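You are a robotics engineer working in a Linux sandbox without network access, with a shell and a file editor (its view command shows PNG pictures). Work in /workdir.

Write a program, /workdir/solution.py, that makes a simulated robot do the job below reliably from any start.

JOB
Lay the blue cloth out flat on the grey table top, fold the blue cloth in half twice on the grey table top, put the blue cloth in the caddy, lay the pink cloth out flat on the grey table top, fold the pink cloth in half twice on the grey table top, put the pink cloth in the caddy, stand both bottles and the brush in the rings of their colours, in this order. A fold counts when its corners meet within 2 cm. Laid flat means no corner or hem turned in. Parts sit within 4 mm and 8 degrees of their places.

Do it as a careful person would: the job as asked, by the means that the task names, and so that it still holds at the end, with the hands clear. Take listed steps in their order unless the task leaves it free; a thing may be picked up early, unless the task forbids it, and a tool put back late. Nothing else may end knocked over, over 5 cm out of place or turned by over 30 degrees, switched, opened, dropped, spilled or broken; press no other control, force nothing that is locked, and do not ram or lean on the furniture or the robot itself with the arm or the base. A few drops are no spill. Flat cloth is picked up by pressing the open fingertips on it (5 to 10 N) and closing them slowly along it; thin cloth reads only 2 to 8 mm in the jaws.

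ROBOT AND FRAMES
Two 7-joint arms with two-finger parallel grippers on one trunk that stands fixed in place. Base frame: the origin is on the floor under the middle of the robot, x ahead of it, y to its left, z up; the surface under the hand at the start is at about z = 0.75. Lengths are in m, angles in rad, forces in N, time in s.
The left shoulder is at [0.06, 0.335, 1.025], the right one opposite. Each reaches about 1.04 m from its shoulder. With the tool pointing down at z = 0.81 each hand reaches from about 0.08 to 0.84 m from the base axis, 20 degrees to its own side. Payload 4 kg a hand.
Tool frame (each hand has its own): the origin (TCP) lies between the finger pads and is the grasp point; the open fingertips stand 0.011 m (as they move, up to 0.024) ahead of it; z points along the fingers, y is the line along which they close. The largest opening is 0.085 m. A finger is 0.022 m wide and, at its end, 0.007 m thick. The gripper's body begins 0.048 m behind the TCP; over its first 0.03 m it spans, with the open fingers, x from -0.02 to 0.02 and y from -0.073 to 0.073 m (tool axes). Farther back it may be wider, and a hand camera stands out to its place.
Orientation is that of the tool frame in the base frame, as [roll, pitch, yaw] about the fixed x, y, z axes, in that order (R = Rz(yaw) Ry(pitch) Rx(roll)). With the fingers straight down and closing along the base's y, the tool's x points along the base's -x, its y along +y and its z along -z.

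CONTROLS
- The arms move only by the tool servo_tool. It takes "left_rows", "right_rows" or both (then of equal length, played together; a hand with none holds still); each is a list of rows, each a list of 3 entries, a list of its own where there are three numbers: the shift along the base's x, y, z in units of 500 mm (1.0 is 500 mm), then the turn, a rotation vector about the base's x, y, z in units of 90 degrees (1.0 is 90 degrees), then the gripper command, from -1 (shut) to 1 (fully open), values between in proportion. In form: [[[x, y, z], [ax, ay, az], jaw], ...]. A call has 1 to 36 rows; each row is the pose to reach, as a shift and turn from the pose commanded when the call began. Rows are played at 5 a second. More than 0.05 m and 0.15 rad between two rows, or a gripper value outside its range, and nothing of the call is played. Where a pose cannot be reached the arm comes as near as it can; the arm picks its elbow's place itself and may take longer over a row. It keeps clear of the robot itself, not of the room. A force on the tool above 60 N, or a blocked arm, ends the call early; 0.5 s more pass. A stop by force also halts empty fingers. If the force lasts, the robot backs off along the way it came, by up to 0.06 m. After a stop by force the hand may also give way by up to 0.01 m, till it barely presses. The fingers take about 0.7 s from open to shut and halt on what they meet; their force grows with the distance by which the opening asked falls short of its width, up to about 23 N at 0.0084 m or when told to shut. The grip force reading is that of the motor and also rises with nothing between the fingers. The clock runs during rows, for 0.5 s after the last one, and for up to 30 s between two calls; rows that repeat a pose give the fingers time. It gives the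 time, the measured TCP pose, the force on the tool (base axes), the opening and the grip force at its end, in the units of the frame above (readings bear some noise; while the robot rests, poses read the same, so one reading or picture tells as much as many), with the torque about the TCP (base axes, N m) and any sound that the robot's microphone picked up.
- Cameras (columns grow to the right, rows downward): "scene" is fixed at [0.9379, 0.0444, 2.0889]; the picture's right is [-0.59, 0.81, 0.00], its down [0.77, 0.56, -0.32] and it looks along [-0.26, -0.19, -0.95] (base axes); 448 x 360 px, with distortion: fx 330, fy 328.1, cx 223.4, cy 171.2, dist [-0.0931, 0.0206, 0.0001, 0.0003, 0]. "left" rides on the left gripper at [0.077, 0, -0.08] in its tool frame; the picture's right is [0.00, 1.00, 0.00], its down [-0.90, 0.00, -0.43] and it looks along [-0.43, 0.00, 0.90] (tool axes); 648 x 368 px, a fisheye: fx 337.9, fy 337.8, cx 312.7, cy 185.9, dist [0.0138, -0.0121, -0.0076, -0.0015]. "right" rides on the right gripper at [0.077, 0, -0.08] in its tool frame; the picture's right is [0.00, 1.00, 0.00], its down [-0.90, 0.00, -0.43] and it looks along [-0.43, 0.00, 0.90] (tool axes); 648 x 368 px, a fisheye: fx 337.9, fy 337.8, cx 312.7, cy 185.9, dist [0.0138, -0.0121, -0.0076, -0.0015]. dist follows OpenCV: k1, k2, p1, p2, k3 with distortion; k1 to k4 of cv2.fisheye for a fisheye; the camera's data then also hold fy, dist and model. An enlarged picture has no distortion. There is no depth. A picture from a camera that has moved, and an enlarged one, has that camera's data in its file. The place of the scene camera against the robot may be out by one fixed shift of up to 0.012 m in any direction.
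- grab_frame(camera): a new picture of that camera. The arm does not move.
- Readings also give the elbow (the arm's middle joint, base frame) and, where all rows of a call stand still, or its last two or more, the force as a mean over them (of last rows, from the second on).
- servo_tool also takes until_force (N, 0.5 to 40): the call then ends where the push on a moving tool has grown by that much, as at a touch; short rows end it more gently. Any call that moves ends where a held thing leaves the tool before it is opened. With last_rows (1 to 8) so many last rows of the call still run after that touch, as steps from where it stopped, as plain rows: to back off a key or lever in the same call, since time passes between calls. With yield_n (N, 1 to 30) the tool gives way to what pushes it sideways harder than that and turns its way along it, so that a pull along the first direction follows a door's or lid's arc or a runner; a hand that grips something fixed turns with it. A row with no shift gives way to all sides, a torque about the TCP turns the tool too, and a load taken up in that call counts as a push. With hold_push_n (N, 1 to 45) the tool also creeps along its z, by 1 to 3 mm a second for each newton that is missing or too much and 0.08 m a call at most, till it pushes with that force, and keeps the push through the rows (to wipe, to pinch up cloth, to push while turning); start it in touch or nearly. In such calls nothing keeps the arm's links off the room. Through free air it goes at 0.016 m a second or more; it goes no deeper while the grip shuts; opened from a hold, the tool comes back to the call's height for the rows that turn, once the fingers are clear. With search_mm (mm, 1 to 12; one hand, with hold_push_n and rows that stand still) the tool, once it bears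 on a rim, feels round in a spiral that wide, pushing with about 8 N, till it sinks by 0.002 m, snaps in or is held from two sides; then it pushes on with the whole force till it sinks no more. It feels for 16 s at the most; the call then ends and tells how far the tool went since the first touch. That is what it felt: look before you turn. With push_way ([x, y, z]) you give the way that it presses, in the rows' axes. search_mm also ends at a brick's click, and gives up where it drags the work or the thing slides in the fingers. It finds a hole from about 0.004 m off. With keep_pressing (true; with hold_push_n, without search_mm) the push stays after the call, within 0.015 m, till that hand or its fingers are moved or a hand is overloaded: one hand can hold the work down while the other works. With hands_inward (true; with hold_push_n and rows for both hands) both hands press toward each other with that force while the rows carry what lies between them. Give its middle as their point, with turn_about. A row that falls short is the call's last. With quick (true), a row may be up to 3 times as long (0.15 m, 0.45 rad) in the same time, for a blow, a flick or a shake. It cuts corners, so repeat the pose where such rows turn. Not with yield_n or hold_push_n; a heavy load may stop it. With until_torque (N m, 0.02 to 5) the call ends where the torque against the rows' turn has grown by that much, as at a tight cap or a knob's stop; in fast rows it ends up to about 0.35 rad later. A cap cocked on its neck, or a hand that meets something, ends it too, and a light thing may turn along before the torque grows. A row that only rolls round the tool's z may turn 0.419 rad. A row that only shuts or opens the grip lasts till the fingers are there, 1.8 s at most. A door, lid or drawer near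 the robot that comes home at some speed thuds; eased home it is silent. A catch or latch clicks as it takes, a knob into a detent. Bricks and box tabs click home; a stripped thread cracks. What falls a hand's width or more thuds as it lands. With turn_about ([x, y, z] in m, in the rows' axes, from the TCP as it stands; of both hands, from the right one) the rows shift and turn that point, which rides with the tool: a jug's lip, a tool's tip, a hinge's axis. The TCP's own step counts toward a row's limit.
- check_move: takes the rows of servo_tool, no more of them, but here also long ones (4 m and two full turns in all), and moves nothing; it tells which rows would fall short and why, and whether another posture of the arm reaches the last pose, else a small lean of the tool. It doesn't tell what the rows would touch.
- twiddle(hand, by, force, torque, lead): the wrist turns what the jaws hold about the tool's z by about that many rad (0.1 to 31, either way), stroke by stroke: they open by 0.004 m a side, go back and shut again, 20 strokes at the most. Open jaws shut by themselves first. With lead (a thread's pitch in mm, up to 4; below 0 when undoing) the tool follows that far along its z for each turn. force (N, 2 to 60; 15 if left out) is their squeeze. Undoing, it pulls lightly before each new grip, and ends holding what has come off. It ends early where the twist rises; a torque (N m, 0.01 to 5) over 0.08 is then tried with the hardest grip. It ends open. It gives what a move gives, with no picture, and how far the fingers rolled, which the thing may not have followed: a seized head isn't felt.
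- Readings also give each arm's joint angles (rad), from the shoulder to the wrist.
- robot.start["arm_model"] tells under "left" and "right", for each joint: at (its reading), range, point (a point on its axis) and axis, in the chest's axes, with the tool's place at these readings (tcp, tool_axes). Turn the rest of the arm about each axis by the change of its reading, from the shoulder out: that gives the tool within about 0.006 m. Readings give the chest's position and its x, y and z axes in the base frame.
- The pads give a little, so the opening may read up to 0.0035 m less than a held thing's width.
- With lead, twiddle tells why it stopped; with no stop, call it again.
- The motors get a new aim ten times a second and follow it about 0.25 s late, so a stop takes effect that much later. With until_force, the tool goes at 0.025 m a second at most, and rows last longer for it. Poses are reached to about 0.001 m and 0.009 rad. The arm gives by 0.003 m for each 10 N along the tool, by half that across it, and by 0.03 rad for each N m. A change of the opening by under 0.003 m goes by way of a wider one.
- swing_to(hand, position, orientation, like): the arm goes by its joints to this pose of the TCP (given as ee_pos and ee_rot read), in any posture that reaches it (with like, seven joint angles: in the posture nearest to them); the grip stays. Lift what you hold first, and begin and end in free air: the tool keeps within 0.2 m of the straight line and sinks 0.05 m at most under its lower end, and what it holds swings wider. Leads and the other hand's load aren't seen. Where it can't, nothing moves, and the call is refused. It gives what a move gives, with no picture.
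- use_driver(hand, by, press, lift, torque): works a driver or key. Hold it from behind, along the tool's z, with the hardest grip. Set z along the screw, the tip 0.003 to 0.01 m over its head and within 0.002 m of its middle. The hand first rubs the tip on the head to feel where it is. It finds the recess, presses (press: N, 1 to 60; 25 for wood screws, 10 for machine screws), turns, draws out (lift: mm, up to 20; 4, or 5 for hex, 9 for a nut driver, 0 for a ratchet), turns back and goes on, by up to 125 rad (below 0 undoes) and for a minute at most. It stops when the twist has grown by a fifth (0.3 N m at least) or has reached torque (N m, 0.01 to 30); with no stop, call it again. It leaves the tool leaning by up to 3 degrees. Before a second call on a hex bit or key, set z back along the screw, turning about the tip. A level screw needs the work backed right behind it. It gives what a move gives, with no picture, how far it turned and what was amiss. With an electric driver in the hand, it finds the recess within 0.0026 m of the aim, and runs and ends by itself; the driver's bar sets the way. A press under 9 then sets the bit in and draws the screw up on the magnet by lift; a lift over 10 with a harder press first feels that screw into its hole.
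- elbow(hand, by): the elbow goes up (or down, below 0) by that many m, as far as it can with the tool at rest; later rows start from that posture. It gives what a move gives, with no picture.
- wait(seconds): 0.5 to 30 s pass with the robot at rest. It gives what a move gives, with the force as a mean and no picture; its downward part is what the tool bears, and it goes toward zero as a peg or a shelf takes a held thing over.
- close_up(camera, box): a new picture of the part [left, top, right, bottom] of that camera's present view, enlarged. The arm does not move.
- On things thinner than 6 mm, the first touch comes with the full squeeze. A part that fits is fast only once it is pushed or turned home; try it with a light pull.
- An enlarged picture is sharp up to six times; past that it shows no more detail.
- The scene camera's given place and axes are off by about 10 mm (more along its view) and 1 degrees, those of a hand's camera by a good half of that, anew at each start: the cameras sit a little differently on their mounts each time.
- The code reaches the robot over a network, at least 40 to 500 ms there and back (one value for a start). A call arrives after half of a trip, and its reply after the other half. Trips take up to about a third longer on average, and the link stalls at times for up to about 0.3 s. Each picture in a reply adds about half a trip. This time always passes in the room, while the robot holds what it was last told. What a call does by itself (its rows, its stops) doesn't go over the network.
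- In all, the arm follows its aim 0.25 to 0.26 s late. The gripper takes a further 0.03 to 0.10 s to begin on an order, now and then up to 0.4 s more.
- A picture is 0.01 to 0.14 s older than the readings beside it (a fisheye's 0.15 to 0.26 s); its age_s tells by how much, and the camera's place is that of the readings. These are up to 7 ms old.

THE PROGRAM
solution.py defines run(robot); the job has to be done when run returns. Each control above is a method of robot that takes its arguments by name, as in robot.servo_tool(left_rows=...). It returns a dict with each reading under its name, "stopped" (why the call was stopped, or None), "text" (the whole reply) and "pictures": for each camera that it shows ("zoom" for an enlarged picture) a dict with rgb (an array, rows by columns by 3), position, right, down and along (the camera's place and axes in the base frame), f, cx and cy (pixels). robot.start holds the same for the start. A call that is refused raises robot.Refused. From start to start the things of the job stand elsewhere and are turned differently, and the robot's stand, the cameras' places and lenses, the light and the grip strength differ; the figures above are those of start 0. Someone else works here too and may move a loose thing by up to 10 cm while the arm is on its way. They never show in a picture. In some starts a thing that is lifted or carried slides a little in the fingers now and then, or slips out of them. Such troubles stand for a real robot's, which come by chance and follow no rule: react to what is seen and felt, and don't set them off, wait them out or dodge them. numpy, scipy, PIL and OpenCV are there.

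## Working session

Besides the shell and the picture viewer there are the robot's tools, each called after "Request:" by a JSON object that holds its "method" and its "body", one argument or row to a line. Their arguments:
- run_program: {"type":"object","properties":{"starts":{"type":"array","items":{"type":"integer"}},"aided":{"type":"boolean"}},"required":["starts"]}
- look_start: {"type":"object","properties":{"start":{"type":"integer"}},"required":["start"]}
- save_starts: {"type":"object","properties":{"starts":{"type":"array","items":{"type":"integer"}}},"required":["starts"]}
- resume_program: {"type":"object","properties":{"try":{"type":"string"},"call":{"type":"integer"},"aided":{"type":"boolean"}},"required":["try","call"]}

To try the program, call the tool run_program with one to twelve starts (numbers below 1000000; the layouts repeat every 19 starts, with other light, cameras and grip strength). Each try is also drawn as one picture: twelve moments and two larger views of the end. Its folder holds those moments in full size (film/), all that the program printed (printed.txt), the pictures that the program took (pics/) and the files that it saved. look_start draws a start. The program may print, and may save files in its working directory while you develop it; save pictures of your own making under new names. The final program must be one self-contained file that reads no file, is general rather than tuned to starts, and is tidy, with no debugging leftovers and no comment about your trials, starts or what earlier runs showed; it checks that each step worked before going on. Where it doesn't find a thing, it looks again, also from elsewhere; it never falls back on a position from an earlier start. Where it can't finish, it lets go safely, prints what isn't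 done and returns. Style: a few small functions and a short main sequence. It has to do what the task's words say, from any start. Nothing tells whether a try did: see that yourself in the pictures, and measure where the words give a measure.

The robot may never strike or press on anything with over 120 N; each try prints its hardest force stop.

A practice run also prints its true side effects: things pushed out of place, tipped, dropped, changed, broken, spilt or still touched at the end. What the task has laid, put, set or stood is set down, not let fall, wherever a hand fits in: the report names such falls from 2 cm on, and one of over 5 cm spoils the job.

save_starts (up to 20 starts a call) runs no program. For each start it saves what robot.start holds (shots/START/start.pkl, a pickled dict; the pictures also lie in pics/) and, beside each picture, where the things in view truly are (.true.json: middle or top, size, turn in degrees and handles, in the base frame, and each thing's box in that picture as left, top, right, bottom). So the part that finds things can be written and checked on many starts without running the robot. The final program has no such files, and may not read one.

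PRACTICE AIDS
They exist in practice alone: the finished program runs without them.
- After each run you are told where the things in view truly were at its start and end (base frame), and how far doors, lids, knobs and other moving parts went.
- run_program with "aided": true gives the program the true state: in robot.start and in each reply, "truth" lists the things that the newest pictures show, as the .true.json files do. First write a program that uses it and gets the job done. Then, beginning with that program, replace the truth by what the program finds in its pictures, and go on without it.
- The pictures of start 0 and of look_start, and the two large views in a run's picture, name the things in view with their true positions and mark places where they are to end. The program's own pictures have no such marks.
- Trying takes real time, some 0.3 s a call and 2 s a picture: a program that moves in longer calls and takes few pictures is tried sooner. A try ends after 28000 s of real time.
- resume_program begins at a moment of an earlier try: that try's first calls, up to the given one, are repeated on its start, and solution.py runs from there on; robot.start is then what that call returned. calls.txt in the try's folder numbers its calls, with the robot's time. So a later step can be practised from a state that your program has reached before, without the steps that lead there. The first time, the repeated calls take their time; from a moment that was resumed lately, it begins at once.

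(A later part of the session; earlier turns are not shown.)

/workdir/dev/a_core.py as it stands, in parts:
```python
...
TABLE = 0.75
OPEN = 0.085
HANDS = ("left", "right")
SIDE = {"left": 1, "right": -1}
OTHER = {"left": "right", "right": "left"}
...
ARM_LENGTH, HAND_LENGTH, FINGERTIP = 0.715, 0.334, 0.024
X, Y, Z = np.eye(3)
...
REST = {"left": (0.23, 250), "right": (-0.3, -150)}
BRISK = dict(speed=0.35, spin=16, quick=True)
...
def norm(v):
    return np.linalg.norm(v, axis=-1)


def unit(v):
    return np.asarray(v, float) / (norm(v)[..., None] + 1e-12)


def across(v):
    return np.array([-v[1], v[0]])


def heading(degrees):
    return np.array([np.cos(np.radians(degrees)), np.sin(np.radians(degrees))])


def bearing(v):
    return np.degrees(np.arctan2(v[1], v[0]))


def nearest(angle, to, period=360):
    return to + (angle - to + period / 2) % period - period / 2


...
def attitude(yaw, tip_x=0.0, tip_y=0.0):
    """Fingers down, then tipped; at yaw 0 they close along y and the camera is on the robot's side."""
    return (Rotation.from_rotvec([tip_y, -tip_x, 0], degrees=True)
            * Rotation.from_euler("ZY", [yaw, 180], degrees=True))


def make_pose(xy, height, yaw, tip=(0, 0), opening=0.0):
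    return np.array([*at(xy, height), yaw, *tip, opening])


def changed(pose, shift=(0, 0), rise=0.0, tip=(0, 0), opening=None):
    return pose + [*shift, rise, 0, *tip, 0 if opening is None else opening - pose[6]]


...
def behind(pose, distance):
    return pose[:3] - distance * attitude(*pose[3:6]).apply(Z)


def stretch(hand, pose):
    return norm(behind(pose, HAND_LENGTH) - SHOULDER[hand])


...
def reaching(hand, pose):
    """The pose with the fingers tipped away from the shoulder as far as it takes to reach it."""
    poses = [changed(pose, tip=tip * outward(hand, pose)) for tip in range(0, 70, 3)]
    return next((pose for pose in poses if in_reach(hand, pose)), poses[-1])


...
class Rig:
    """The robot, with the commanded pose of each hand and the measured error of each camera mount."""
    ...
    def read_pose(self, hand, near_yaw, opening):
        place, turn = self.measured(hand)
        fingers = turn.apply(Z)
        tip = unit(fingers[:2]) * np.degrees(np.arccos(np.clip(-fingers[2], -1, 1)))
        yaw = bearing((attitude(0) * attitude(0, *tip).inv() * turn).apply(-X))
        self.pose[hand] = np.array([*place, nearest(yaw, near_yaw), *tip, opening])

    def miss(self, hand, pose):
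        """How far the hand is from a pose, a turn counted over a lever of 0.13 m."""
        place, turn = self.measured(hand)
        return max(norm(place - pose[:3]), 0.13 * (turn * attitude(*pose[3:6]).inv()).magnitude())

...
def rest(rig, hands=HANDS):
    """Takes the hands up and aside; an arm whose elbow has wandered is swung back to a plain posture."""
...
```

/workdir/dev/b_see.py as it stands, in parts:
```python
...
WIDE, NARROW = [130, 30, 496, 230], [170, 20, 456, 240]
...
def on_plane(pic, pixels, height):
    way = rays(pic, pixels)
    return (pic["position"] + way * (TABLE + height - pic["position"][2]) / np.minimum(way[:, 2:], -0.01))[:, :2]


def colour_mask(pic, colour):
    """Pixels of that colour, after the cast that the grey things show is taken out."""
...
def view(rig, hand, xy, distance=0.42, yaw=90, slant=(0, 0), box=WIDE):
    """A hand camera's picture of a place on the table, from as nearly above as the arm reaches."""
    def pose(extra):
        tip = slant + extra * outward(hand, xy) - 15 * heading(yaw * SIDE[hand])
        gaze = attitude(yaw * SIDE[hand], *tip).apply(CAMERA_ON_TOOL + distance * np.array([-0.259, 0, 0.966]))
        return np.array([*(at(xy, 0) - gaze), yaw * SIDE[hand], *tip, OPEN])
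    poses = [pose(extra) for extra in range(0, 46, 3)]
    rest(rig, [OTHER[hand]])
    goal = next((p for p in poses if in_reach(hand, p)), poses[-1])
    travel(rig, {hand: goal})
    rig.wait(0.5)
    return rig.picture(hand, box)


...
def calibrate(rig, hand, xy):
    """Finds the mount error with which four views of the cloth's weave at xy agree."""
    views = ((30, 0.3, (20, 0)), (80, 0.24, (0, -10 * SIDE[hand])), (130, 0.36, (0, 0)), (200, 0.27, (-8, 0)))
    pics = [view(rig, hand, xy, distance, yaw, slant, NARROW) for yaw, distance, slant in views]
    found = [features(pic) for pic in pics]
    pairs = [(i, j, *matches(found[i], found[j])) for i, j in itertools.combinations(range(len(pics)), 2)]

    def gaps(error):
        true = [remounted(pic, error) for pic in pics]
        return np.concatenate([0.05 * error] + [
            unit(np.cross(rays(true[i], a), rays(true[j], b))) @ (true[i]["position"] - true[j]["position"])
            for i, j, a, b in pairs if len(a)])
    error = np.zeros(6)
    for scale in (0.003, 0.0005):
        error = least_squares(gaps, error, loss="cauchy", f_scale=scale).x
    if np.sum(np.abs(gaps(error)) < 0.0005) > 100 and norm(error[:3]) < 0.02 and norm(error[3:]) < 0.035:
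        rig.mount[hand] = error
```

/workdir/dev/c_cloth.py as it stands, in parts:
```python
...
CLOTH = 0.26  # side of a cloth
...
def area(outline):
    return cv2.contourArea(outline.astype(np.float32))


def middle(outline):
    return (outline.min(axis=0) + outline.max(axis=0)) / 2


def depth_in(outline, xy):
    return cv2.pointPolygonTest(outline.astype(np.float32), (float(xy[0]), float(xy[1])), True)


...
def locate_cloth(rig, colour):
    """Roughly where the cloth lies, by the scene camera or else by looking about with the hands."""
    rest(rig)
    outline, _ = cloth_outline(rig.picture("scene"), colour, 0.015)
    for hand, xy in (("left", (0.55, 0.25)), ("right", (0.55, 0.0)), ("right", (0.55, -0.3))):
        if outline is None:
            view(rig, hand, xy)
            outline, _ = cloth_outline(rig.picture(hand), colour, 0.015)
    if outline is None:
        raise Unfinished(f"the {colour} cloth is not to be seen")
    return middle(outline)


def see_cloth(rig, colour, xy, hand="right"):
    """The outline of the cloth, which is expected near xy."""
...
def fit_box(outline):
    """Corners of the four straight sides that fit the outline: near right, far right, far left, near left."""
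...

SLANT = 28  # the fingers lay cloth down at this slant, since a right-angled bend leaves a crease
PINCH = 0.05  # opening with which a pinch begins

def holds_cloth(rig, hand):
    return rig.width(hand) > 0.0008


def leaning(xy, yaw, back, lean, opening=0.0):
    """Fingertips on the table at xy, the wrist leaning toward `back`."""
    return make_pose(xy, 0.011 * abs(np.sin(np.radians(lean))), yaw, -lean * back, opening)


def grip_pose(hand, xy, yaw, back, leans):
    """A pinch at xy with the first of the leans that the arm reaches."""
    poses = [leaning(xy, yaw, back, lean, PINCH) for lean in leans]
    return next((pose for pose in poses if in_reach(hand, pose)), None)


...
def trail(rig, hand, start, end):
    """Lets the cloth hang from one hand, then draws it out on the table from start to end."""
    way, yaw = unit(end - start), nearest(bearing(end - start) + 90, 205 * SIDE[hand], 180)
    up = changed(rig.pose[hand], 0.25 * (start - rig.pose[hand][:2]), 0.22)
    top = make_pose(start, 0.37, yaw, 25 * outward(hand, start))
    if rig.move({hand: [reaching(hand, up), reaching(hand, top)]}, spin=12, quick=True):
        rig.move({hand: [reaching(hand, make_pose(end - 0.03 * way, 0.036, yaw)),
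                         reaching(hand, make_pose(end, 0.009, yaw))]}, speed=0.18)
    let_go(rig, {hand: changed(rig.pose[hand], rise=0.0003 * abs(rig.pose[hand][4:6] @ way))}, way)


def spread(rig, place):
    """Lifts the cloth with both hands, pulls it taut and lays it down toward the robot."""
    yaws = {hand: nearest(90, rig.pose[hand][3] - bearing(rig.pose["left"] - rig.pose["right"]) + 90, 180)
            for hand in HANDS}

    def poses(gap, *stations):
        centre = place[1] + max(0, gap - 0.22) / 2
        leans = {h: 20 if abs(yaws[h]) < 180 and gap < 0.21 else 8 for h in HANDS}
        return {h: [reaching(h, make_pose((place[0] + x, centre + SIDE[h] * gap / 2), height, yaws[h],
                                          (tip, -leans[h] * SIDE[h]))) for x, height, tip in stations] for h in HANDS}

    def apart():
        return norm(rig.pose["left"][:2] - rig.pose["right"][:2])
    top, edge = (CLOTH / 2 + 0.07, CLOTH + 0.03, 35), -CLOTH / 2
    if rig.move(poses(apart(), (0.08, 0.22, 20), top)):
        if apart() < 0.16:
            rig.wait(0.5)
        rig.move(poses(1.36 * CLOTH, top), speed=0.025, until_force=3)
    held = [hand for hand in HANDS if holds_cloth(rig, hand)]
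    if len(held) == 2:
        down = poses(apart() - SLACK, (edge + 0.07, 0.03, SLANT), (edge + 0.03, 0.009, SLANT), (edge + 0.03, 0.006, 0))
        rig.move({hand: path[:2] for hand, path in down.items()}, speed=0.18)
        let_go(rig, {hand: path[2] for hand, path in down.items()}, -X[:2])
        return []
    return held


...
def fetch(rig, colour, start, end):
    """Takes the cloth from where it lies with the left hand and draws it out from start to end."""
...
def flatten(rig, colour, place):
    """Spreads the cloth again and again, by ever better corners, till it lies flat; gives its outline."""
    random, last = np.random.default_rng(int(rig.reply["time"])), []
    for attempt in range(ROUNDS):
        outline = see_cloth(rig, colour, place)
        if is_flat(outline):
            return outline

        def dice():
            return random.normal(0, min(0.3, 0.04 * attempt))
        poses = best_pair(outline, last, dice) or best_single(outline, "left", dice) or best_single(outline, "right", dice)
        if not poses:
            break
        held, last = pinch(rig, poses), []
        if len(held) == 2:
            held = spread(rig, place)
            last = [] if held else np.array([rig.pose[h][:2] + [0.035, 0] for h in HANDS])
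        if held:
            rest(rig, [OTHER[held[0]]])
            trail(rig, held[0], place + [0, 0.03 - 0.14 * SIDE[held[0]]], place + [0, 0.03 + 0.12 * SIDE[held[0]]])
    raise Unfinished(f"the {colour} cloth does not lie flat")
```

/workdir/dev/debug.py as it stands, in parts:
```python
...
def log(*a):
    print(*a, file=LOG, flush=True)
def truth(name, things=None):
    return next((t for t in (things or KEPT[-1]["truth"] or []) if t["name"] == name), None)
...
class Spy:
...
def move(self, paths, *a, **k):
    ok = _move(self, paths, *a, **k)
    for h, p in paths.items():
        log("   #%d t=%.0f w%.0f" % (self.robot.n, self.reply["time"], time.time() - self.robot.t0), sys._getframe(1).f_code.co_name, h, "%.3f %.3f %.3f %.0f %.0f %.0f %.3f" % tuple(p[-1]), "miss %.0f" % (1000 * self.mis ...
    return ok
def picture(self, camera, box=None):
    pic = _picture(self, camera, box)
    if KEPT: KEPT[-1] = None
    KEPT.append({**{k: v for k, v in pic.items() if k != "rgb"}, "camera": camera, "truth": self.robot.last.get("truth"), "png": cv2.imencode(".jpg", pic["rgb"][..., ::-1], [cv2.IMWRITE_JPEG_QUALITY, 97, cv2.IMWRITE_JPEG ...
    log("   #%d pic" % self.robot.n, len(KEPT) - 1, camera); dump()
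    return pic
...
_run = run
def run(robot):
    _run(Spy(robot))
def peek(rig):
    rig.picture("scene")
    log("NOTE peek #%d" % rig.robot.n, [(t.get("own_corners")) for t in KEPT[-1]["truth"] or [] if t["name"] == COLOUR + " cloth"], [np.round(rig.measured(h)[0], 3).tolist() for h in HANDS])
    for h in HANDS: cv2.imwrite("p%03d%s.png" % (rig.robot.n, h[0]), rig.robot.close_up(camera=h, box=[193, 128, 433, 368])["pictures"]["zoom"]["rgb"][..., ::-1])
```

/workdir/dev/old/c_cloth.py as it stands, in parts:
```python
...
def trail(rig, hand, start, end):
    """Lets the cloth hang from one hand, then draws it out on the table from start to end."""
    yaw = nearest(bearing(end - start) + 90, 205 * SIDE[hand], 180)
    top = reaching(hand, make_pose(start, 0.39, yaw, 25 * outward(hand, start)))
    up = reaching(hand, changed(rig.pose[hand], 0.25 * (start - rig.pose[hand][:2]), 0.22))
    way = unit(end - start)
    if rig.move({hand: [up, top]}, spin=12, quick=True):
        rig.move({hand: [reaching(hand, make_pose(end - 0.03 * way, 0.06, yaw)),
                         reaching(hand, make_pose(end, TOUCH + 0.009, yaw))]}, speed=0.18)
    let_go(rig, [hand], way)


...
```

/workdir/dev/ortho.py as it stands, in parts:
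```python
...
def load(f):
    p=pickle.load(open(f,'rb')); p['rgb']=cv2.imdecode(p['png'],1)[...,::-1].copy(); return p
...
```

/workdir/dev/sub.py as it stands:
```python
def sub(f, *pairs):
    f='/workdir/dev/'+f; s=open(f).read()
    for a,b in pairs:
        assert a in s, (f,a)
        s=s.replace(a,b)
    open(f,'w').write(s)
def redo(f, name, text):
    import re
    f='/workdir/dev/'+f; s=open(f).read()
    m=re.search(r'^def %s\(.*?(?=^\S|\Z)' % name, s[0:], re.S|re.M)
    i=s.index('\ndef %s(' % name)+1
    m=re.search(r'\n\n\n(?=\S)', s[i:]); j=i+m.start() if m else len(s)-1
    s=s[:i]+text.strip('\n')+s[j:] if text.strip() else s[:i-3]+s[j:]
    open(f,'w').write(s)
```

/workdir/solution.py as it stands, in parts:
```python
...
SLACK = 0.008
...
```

View /workdir/pics/m.png

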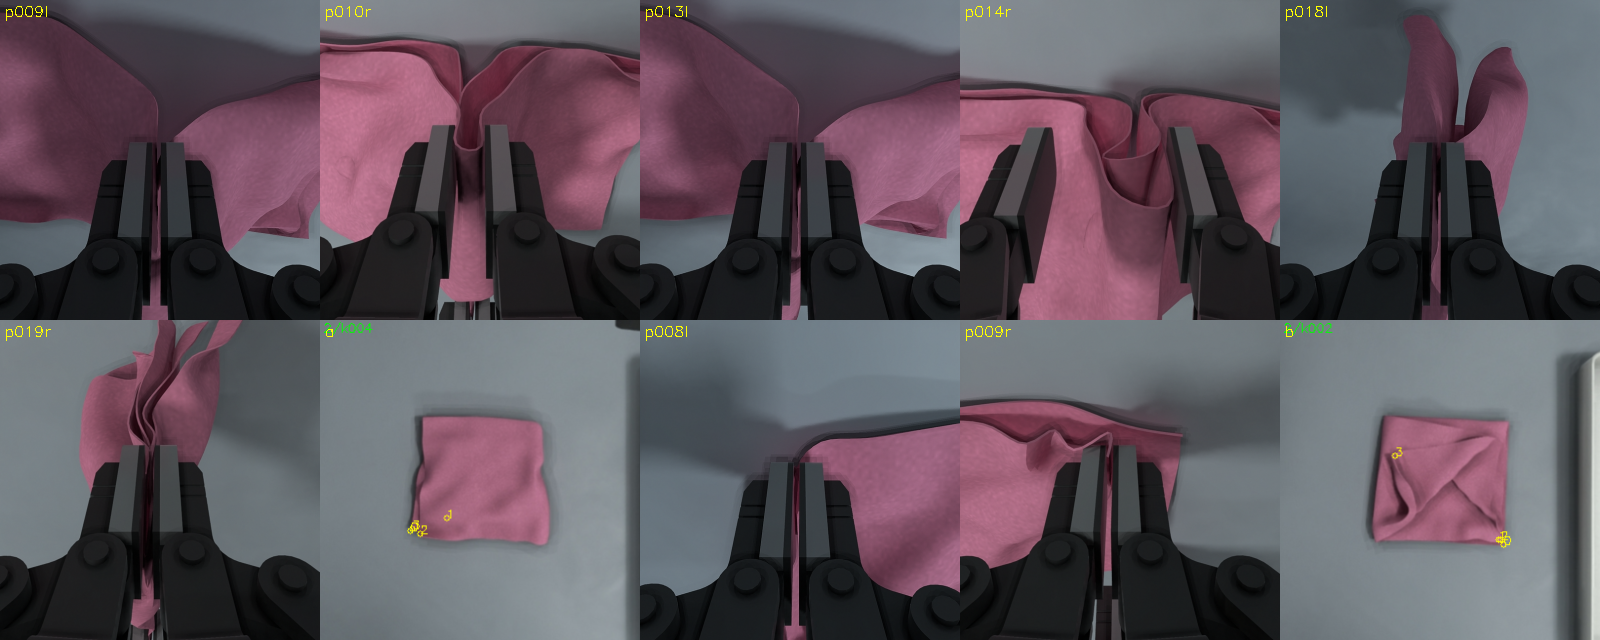

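```bash
cd /workdir; python3 - <<'E'
import sys; sys.path.insert(0,'/workdir/dev')
from sub import *
f='a_core.py'
redo(f,'travel','''
def rest_pose(rig, hand):
    return make_pose((0.52, rig.between + REST[hand][0]), 0.26, REST[hand][1], opening=OPEN)


def travel(rig, goals, height=0.12):
    """Takes hands up, over and down to their goals, and a hand with none to rest; tells whether they arrived."""
    resting = [h for h in HANDS if h not in goals and rig.miss(h, rest_pose(rig, h)) > 0.02]
    ends = {h: goals.get(h, rest_pose(rig, h)) for h in HANDS}

    def above(hand, poses):
        pose, gap = poses[hand], (poses[hand] - poses[OTHER[hand]])[:2]
        return reaching(hand, changed(pose, unit(gap) * max(0, 0.2 - norm(gap)) / 2, max(0, TABLE + height - pose[2])))
    paths = {h: [above(h, rig.pose), above(h, ends), ends[h]] for h in [*goals, *resting]}
    if paths:
        rig.move(paths, **BRISK)
    for hand in resting:
        straighten(rig, hand)
    return all(rig.miss(hand, goal) < 0.012 for hand, goal in goals.items())
''')
redo(f,'rest','''
def straighten(rig, hand):
    """Swings a resting arm back to a plain posture if its elbow has wandered."""
    pose, joints = rest_pose(rig, hand), rig.reply[hand + "_joint angles"]
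    if rig.miss(hand, pose) > 0.02 or joints[1] < 0.1 or not -0.6 < joints[2] < 1.4:
        rig.reply = rig.robot.swing_to(hand=hand, position=behind(pose, FINGERTIP).tolist(),
                                       orientation=attitude(*pose[3:6]).as_euler("xyz").tolist(),
                                       like=[0.3, 0.4, 0.1, 1.4, 0, 1.35, float(np.radians(160 - abs(pose[3])))])
        rig.read_pose(hand, pose[3], rig.pose[hand][6])
''')
sub('b_see.py',('    rest(rig, [OTHER[hand]])\n',''),
('''    views = ((30, 0.3, (20, 0)), (80, 0.24, (0, -10 * SIDE[hand])), (130, 0.36, (0, 0)), (200, 0.27, (-8, 0)))
    pics = [view(rig, hand, xy, distance, yaw, slant, NARROW) for yaw, distance, slant in views]
''','''    yaws = (30, 80, 130, 200) if hand == "right" else (290, 255, 215, 175)
    views = zip((0.3, 0.24, 0.36, 0.27), yaws, ((20, 0), (0, -10 * SIDE[hand]), (0, 0), (-8, 0)))
    pics = [view(rig, hand, xy, *style, NARROW) for style in views]
'''))
f='c_cloth.py'
sub(f,('    rest(rig)\n','    travel(rig, {})\n'),('            rest(rig, [OTHER[held[0]]])\n','            withdraw(rig, OTHER[held[0]])\n'),
('SLANT = 28  # the fingers lay cloth down at this slant, since a right-angled bend leaves a crease\n','FLAP = 0.021  # an edge swept in over this width stands up between the fingers without doubling over\n'),
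('''        down = poses(apart() - SLACK, (edge + 0.07, 0.03, SLANT), (edge + 0.03, 0.009, SLANT), (edge + 0.03, 0.006, 0))
        rig.move({hand: path[:2] for hand, path in down.items()}, speed=0.18)
        let_go(rig, {hand: path[2] for hand, path in down.items()}, -X[:2])
''','''        rig.move(poses(apart() - 0.006, (edge + 0.07, 0.026, 0), (edge + 0.025, 0.006, 0)), speed=0.18)
        let_go(rig, HANDS, -X[:2])
'''),
('''    let_go(rig, {hand: changed(rig.pose[hand], rise=0.0003 * abs(rig.pose[hand][4:6] @ way))}, way)''','''    let_go(rig, [hand], way)'''),
('''        held, last = pinch(rig, poses), []
''','''        if area(outline) > 0.58 * CLOTH ** 2:
            ways = {h: max((s * heading(pose[3] + 90) for s in (1, -1)), key=lambda way: depth_in(outline, pose[:2] + 0.02 * way))
                    for h, pose in poses.items()}
            held = take_edge(rig, {h: changed(pose, (FLAP - 0.009) * ways[h]) for h, pose in poses.items()}, ways)
        else:
            held = pinch(rig, poses)
        last = []
'''))
redo(f,'pinch','''
def pinch(rig, poses, sweeps=None, force=8):
    """Presses the open fingertips down and shuts them, each hand shifting by its sweep; gives the hands that hold."""
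    if not travel(rig, {h: changed(pose, rise=0.03) for h, pose in poses.items()}):
        return []
    rig.move({h: [changed(pose, rise=0.002)] for h, pose in poses.items()}, speed=0.05)
    shares = [0, 0, *np.linspace(0, 1, 8 if sweeps else 3), 1]
    rig.move({h: [changed(rig.pose[h], s * sweeps[h] if sweeps else (0, 0), opening=(1 - s) * pose[6]) for s in shares]
              for h, pose in poses.items()}, hold_push_n=force)
    rig.move({h: [changed(rig.pose[h], rise=0.025)] for h in poses}, speed=0.1)
    return [hand for hand in poses if holds_cloth(rig, hand)]


def take_edge(rig, clamps, ways, depth=FLAP, force=8):
    """Gathers an edge: the inner finger stays and clamps the cloth, the outer one sweeps the edge in to it."""
    opening = depth + 0.012
    return pinch(rig, {h: changed(pose, -ways[h] * opening / 2, opening=opening) for h, pose in clamps.items()},
                 {h: way * opening / 2 for h, way in ways.items()}, force)


def withdraw(rig, hand):
    """Takes an empty hand away from the other one, which stays."""
    away = unit((rig.pose[hand] - rig.pose[OTHER[hand]])[:2])
    rig.move({hand: [reaching(hand, changed(rig.pose[hand], 0.06 * away, 0.06, opening=PINCH)),
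                     changed(rest_pose(rig, hand), (0, 0.08 * SIDE[hand]))]}, **BRISK)
''')
redo(f,'let_go','''
def let_go(rig, hands, way, wipe=0.045, opening=0.035):
    """Opens away from the cloth, and strokes the pinched hem out along `way` with the inner finger."""
    stations = ((0, 0), (0, 0), (wipe, 0), (wipe, 0), (wipe, 0.03))
    rig.move({h: [changed(rig.pose[h], (opening / 2 + shift) * way, rise, opening=opening)
                  for shift, rise in stations] for h in hands}, speed=0.07)
''')
E
cat > dev/d_fold.py <<'E'


# ---------------------------------------------------------------- folding

def fold_plan(corners, goals, leans):
    """For each hand the pose that clamps its corner and the one that lays it on its goal, and the fold's way."""
    way, takes, lays = unit(goals.sum(axis=0) - corners.sum(axis=0)), {}, {}
    slack = max(0, norm(goals[0] - goals[1]) - norm(corners[0] - corners[1])) / 2
    for hand, corner, goal, lean in zip(HANDS, corners, goals, leans):
        back = across(way) * np.sign((corner - corners.mean(axis=0)) @ across(way))
        yaw = nearest(bearing(-back), 140 * SIDE[hand])
        takes[hand] = leaning(corner + FLAP * way - INSET * back, yaw, back, lean)
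        lays[hand] = leaning(goal - FLAP * way - (INSET + slack) * back, yaw, back, lean)
    return takes, lays, way


def plan_stretch(plan):
    takes, lays, way = plan
    return max(0.7, *(stretch(h, pose) for h in HANDS
                      for pose in (changed(takes[h], -0.02 * way, 0.03), changed(lays[h], 0.045 * way, 0.03))))


def left_behind(rig, hand, colour, way):
    """Whether a layer of the lifted edge still lies outside the fingers."""
    pic = rig.picture(hand, [213, 100, 413, 300])
    pixels = np.argwhere(colour_mask(pic, colour)[::4, ::4])[:, ::-1] * 4
    if not len(pixels):
        return False
    points = on_plane(pic, pixels, 0.003) - rig.pose[hand][:2]
    count = np.sum((points @ way < -0.008) & (norm(points) < 0.05))
    log("NOTE behind", hand, count)
    return count > 40


def fold(rig, colour, plans, clear):
    takes, lays, way = min(plans, key=plan_stretch)
    held = take_edge(rig, takes, dict.fromkeys(HANDS, way), force=10)
    peek(rig)
    [left_behind(rig, h, colour, way) for h in HANDS]
    arc = ((0.2, 0.055), (0.5, 0.075), (0.8, 0.045), (1, 0.012), (1, 0))
    rig.move({h: [changed(takes[h], share * (lays[h] - takes[h])[:2], height + clear) for share, height in arc]
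              for h in HANDS}, speed=0.12)
    let_go(rig, HANDS, way, FLAP + 0.012, 0.024)


def first_fold(rig, colour, box):
    leans = sorted(itertools.product(range(0, 37, 4), repeat=2), key=sum)
    fold(rig, colour, [fold_plan(box[[3, 0]], box[[2, 1]], lean) for lean in leans], 0.007)


def second_fold(rig, colour, box):
    """The far hand takes the two loose corners and stays upright for that; the near one leans out of its way."""
    fold(rig, colour, [fold_plan(box[ends][::order], box[3 - np.array(ends)][::order], (0, 20)[::order])
               for ends in ([1, 0], [2, 3]) for order in (1, -1)], 0.011)


def stow(rig, box, way, centre, axis):
    """Takes the folded cloth by the back of its last fold and lays it in the half of the caddy toward `axis`."""
    spine = box[np.argsort(box @ way)[:2]]
    way = across(unit(spine[0] - spine[1])) * np.sign(across(spine[0] - spine[1]) @ way)
    yaw = nearest(bearing(way) + 90, -180, 180)
    take_edge(rig, {"right": grip_pose("right", spine.mean(axis=0) + 0.025 * way, yaw, heading(yaw), range(0, 33, 4))}, {"right": way}, 0.025, 10)
    turned = yaw + nearest(bearing(axis) - bearing(way), 0)
    stations = ((0.15, 0.19), (0.15, 0.125), (0.115, 0.085), (0.05, 0.03), (0.04, 0.015))
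    path = [reaching("right", pose) for pose in (
        changed(rig.pose["right"], 0.04 * way, 0.07), changed(rig.pose["right"], 0.04 * way, 0.17),
        *(make_pose(centre + along * axis, height, turned) for along, height in stations))]
    rig.move({"right": path[:4]}, speed=0.15)
    peek(rig)
    rig.move({"right": path[4:]}, speed=0.15)
    let_go(rig, ["right"], -axis, 0.025, 0.022)
E
cat > dev/x.py <<'E'

ROUNDS = 10
INSET = 0.016
def run(robot):
    global COLOUR
    rig = Rig(robot)
    caddy = np.array(truth("caddy", robot.start["truth"])["top"][:2])
    place = np.array([max(0.53, caddy[0] - 0.05), caddy[1] + 0.3]); rig.between = place[1]
    if locate_cloth(rig, "pink")[1] < place[1] + 0.3:
        fetch(rig, "pink", caddy + [0.25, 0.69], caddy + [0.06, 0.69])
    for colour, axis in (("blue", X[:2]), ("pink", -X[:2])):
        COLOUR = colour
        fetch(rig, colour, place + [0.03, -0.13], place + [0.03, 0.13])
        if not rig.mount:
            xy = middle(see_cloth(rig, colour, place))
            for hand in HANDS: calibrate(rig, hand, xy)
        box = fit_box(flatten(rig, colour, place))
        first_fold(rig, colour, box)
        strip = fit_box(see_cloth(rig, colour, place + [0.065, 0]))
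        second_fold(rig, colour, strip)
        box = fit_box(see_cloth(rig, colour, place + [0.065, 0]))
        stow(rig, box, unit(box.mean(axis=0) - strip.mean(axis=0)), caddy, axis)
        see_cloth(rig, colour, caddy + 0.08 * axis)
E
python3 - <<'E'
import sys; sys.path.insert(0,'/workdir/dev')
from sub import *
sub('debug.py',('''    for h in HANDS: cv2.imwrite("p%03d''','''    for h in (): cv2.imwrite("p%03d'''),
('''    _run(Spy(robot))''','''    try: _run(Spy(robot))
    except Exception:
        import traceback; log("NOTE CRASH", traceback.format_exc()[-400:].replace("\\n", "\\nNOTE "))'''))
E
cat > dev/mk.sh <<'E'
cd /workdir; cat dev/[a-h]_*.py "$@" dev/debug.py > solution.py; python3 -c "import solution"; rm -f log.txt; python3 -m pyflakes solution.py 2>/dev/null | grep -v redefinition
E
sh dev/mk.sh dev/x.py; grep -n "rest(" solution.py; python3 - <<'E'
import json
for i in range(19):
    t={t['name']:t for t in json.load(open(f'/workdir/shots/{i}/pics/000_scene.true.json'))['things']}
    print(i,t['caddy']['top'][:2],end='; ')
E
```

```text
52:def nearest(angle, to, period=360):
125:        self.pose[hand] = np.array([*place, nearest(yaw, near_yaw), *tip, opening])
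360:    ways = [heading(nearest(angle, 0, 90) + turn) for turn in (180, 270, 0, 90)]
405:        yaw, least = nearest(bearing(-back), 270 * SIDE[hand]), np.interp(gap, (0.09, 0.16), (12, 4))
462:    way, yaw = unit(end - start), nearest(bearing(end - start) + 90, 205 * SIDE[hand], 180)
473:    yaws = {hand: nearest(90, rig.pose[hand][3] - bearing(rig.pose["left"] - rig.pose["right"]) + 90, 180)
506:        pose = grip_pose(hand, xy, nearest(bearing(back), 205 * SIDE[hand], 180), back, range(0, 25, 4))
586:        yaw = nearest(bearing(-back), 140 * SIDE[hand])
636:    yaw = nearest(bearing(way) + 90, -180, 180)
638:    turned = yaw + nearest(bearing(axis) - bearing(way), 0)
0 [0.572, -0.365]; 1 [0.522, -0.315]; 2 [0.472, -0.165]; 3 [0.572, -0.215]; 4 [0.522, -0.315]; 5 [0.522, -0.215]; 6 [0.622, -0.265]; 7 [0.472, -0.165]; 8 [0.522, -0.265]; 9 [0.572, -0.315]; 10 [0.522, -0.315]; 11 [0.522, -0.365]; 12 [0.572, -0.315]; 13 [0.572, -0.315]; 14 [0.572, -0.215]; 15 [0.572, -0.215]; 16 [0.622, -0.165]; 17 [0.572, -0.365]; 18 [0.572, -0.215]; 
```

Request:
{"method": "run_program", "body": {
  "starts": [0,2,5,6,9,17],
  "aided": true
}}

```text
start 0: the program ran to its end; ended at 366 s after 156 calls; force stops 0; side effects: none; picture: runs/019_start0/film.png
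truly, at the start (base frame, m): blue cloth middle [0.459, 0.261, 0.766], its own corners [[0.471, 0.272, 0.751], [0.48, 0.179, 0.751], [0.438, 0.265, 0.786], [0.472, 0.394, 0.752]], 31% lying open; grey table top top [0.75, -0.1, 0.75], turned 90.0 degrees; caddy top [0.572, -0.365, 0.754], turned -90.0 degrees; pink cloth middle [0.72, 0.175, 0.767], its own corners [[0.639, 0.203, 0.751], [0.68, 0.13, 0.751], [0.837, 0.171, 0.752], [0.807, 0.206, 0.754]], 22% lying open; spray bottle middle [0.379, -0.553, 0.81], turned 123.0 degrees; polish bottle middle [0.619, -0.582, 0.795], turned -88.0 degrees; dusting brush middle [0.44, -0.643, 0.798], turned -67.0 degrees; panel caddy middle [0.572, -0.388, 0.77], turned -90.0 degrees
truly, at the end (base frame, m): blue cloth middle [0.464, -0.086, 0.752], its own corners [[0.557, -0.243, 0.751], [0.425, -0.174, 0.766], [0.392, 0.07, 0.751], [0.597, 0.015, 0.751]], 76% lying open; grey table top top [0.75, -0.1, 0.75], turned 90.0 degrees; caddy top [0.572, -0.365, 0.754], turned -90.0 degrees; pink cloth middle [0.677, 0.269, 0.762], its own corners [[0.73, 0.33, 0.751], [0.762, 0.214, 0.751], [0.643, 0.371, 0.751], [0.643, 0.35, 0.751]], 26% lying open; spray bottle middle [0.379, -0.553, 0.81], turned 123.0 degrees; polish bottle middle [0.619, -0.582, 0.795], turned -88.0 degrees; dusting brush middle [0.44, -0.643, 0.798], turned -67.0 degrees; panel caddy middle [0.572, -0.388, 0.77], turned -90.0 degrees

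start 2: the program ran to its end; ended at 524 s after 240 calls; force stops 0; side effects: pink cloth is still touched; picture: runs/019_start2/film.png
truly, at the start (base frame, m): blue cloth middle [0.361, 0.48, 0.768], its own corners [[0.378, 0.494, 0.751], [0.392, 0.423, 0.761], [0.373, 0.483, 0.801], [0.404, 0.559, 0.751]], 27% lying open; grey table top top [0.65, 0.1, 0.75], turned 90.0 degrees; caddy top [0.472, -0.165, 0.754], turned -90.0 degrees; pink cloth middle [0.599, 0.326, 0.767], its own corners [[0.555, 0.405, 0.751], [0.559, 0.308, 0.751], [0.698, 0.228, 0.751], [0.672, 0.368, 0.757]], 28% lying open; spray bottle middle [0.287, -0.34, 0.81], turned -95.0 degrees; polish bottle middle [0.52, -0.365, 0.795], turned 34.0 degrees; dusting brush middle [0.481, -0.429, 0.798], turned 127.0 degrees; panel caddy middle [0.472, -0.188, 0.77], turned -90.0 degrees
truly, at the end (base frame, m): blue cloth middle [0.552, -0.167, 0.758], its own corners [[0.624, -0.109, 0.759], [0.628, -0.126, 0.761], [0.594, -0.096, 0.755], [0.619, -0.116, 0.755]], 27% lying open; grey table top top [0.65, 0.1, 0.75], turned 90.0 degrees; caddy top [0.472, -0.165, 0.754], turned -90.0 degrees; pink cloth middle [0.428, 0.168, 0.755], its own corners [[0.386, 0.028, 0.752], [0.53, 0.199, 0.751], [0.378, 0.304, 0.791], [0.534, 0.142, 0.751]], 43% lying open; spray bottle middle [0.287, -0.34, 0.81], turned -95.0 degrees; polish bottle middle [0.52, -0.365, 0.795], turned 34.0 degrees; dusting brush middle [0.481, -0.429, 0.798], turned 127.0 degrees; panel caddy middle [0.472, -0.188, 0.77], turned -90.0 degrees

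start 5: the program ran to its end; ended at 343 s after 160 calls; force stops 0; side effects: none; picture: runs/019_start5/film.png
truly, at the start (base frame, m): blue cloth middle [0.425, 0.339, 0.772], its own corners [[0.422, 0.344, 0.751], [0.38, 0.241, 0.751], [0.364, 0.308, 0.775], [0.488, 0.398, 0.751]], 26% lying open; grey table top top [0.7, 0.05, 0.75], turned 90.0 degrees; caddy top [0.522, -0.215, 0.754], turned -90.0 degrees; pink cloth middle [0.648, 0.31, 0.765], its own corners [[0.597, 0.372, 0.751], [0.613, 0.289, 0.751], [0.729, 0.2, 0.751], [0.736, 0.335, 0.757]], 29% lying open; spray bottle middle [0.369, -0.431, 0.81], turned 168.0 degrees; polish bottle middle [0.559, -0.424, 0.795], turned 92.0 degrees; dusting brush middle [0.443, -0.436, 0.798], turned -8.0 degrees; panel caddy middle [0.522, -0.238, 0.77], turned -90.0 degrees
truly, at the end (base frame, m): blue cloth middle [0.493, 0.08, 0.755], its own corners [[0.354, 0.183, 0.751], [0.555, 0.174, 0.764], [0.64, 0.023, 0.755], [0.395, 0.02, 0.753]], 65% lying open; grey table top top [0.7, 0.05, 0.75], turned 90.0 degrees; caddy top [0.522, -0.215, 0.754], turned -90.0 degrees; pink cloth middle [0.669, 0.483, 0.765], its own corners [[0.601, 0.471, 0.751], [0.673, 0.516, 0.756], [0.781, 0.466, 0.751], [0.735, 0.478, 0.754]], 27% lying open; spray bottle middle [0.369, -0.431, 0.81], turned 168.0 degrees; polish bottle middle [0.559, -0.424, 0.795], turned 92.0 degrees; dusting brush middle [0.443, -0.436, 0.798], turned -8.0 degrees; panel caddy middle [0.522, -0.238, 0.77], turned -90.0 degrees

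start 6: the program ran to its end; ended at 319 s after 159 calls; force stops 0; side effects: none; picture: runs/019_start6/film.png
truly, at the start (base frame, m): blue cloth middle [0.502, 0.325, 0.768], its own corners [[0.487, 0.328, 0.75], [0.522, 0.232, 0.751], [0.475, 0.324, 0.786], [0.547, 0.396, 0.751]], 26% lying open; grey table top top [0.8, 0.0, 0.75], turned 90.0 degrees; caddy top [0.622, -0.265, 0.754], turned -90.0 degrees; pink cloth middle [0.726, 0.273, 0.767], its own corners [[0.648, 0.304, 0.751], [0.676, 0.23, 0.751], [0.846, 0.251, 0.751], [0.802, 0.329, 0.754]], 27% lying open; spray bottle middle [0.45, -0.465, 0.81], turned -89.0 degrees; polish bottle middle [0.63, -0.496, 0.795], turned 54.0 degrees; dusting brush middle [0.521, -0.492, 0.798], turned -50.0 degrees; panel caddy middle [0.622, -0.288, 0.77], turned -90.0 degrees
truly, at the end (base frame, m): blue cloth middle [0.647, 0.009, 0.753], its own corners [[0.696, 0.145, 0.754], [0.702, -0.1, 0.772], [0.727, -0.111, 0.753], [0.695, 0.139, 0.753]], 50% lying open; grey table top top [0.8, 0.0, 0.75], turned 90.0 degrees; caddy top [0.617, -0.26, 0.754], turned -89.0 degrees; pink cloth middle [0.699, 0.438, 0.765], its own corners [[0.635, 0.386, 0.751], [0.714, 0.39, 0.759], [0.768, 0.462, 0.751], [0.761, 0.522, 0.765]], 26% lying open; spray bottle middle [0.45, -0.465, 0.81], turned -89.0 degrees; polish bottle middle [0.63, -0.496, 0.795], turned 54.0 degrees; dusting brush middle [0.521, -0.492, 0.798], turned -50.0 degrees; panel caddy middle [0.617, -0.283, 0.77], turned -89.0 degrees

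start 9: the program ran to its end; ended at 349 s after 148 calls; force stops 0; side effects: none; picture: runs/019_start9/film.png
truly, at the start (base frame, m): blue cloth middle [0.477, 0.29, 0.768], its own corners [[0.486, 0.304, 0.751], [0.509, 0.229, 0.756], [0.486, 0.31, 0.782], [0.515, 0.418, 0.751]], 31% lying open; grey table top top [0.75, -0.05, 0.75], turned 90.0 degrees; caddy top [0.572, -0.315, 0.754], turned -90.0 degrees; pink cloth middle [0.727, 0.277, 0.767], its own corners [[0.65, 0.295, 0.751], [0.702, 0.241, 0.751], [0.854, 0.24, 0.751], [0.782, 0.353, 0.754]], 30% lying open; spray bottle middle [0.512, -0.562, 0.81], turned 56.0 degrees; polish bottle middle [0.412, -0.576, 0.795], turned -147.0 degrees; dusting brush middle [0.664, -0.53, 0.798], turned -167.0 degrees
truly, at the end (base frame, m): blue cloth middle [0.525, -0.019, 0.752], its own corners [[0.642, -0.166, 0.754], [0.661, 0.091, 0.76], [0.409, 0.124, 0.757], [0.389, -0.113, 0.754]], 93% lying open; grey table top top [0.75, -0.05, 0.75], turned 90.0 degrees; caddy top [0.572, -0.315, 0.754], turned -90.0 degrees; pink cloth middle [0.727, 0.277, 0.767], its own corners [[0.65, 0.295, 0.751], [0.702, 0.241, 0.751], [0.854, 0.24, 0.751], [0.782, 0.353, 0.754]], 30% lying open; spray bottle middle [0.512, -0.562, 0.81], turned 56.0 degrees; polish bottle middle [0.412, -0.576, 0.795], turned -147.0 degrees; dusting brush middle [0.664, -0.53, 0.798], turned -167.0 degrees; panel caddy middle [0.572, -0.338, 0.77], turned -90.0 degrees

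start 17: the program ran to its end; ended at 455 s after 230 calls; force stops 0; side effects: none; picture: runs/019_start17/film.png
truly, at the start (base frame, m): blue cloth middle [0.462, 0.152, 0.769], its own corners [[0.467, 0.151, 0.751], [0.438, 0.047, 0.751], [0.422, 0.152, 0.788], [0.515, 0.243, 0.751]], 29% lying open; grey table top top [0.75, -0.1, 0.75], turned 90.0 degrees; caddy top [0.572, -0.365, 0.754], turned -90.0 degrees; pink cloth middle [0.707, 0.271, 0.764], its own corners [[0.636, 0.296, 0.751], [0.669, 0.22, 0.751], [0.824, 0.213, 0.751], [0.774, 0.331, 0.754]], 30% lying open; spray bottle middle [0.643, -0.622, 0.81], turned -48.0 degrees; polish bottle middle [0.554, -0.549, 0.795], turned 94.0 degrees; dusting brush middle [0.434, -0.61, 0.798], turned -9.0 degrees; panel caddy middle [0.572, -0.388, 0.77], turned -90.0 degrees
truly, at the end (base frame, m): blue cloth middle [0.645, -0.367, 0.763], its own corners [[0.71, -0.309, 0.757], [0.584, -0.369, 0.772], [0.721, -0.317, 0.771], [0.72, -0.317, 0.758]], 23% lying open; grey table top top [0.75, -0.1, 0.75], turned 90.0 degrees; caddy top [0.571, -0.376, 0.754], turned -91.0 degrees; pink cloth middle [0.486, -0.272, 0.773], its own corners [[0.542, -0.356, 0.762], [0.469, -0.257, 0.753], [0.57, -0.243, 0.751], [0.577, -0.256, 0.762]], 26% lying open; spray bottle middle [0.643, -0.622, 0.81], turned -48.0 degrees; polish bottle middle [0.554, -0.549, 0.795], turned 94.0 degrees; dusting brush middle [0.434, -0.61, 0.798], turned -9.0 degrees; panel caddy middle [0.57, -0.4, 0.77], turned -91.0 degrees
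```

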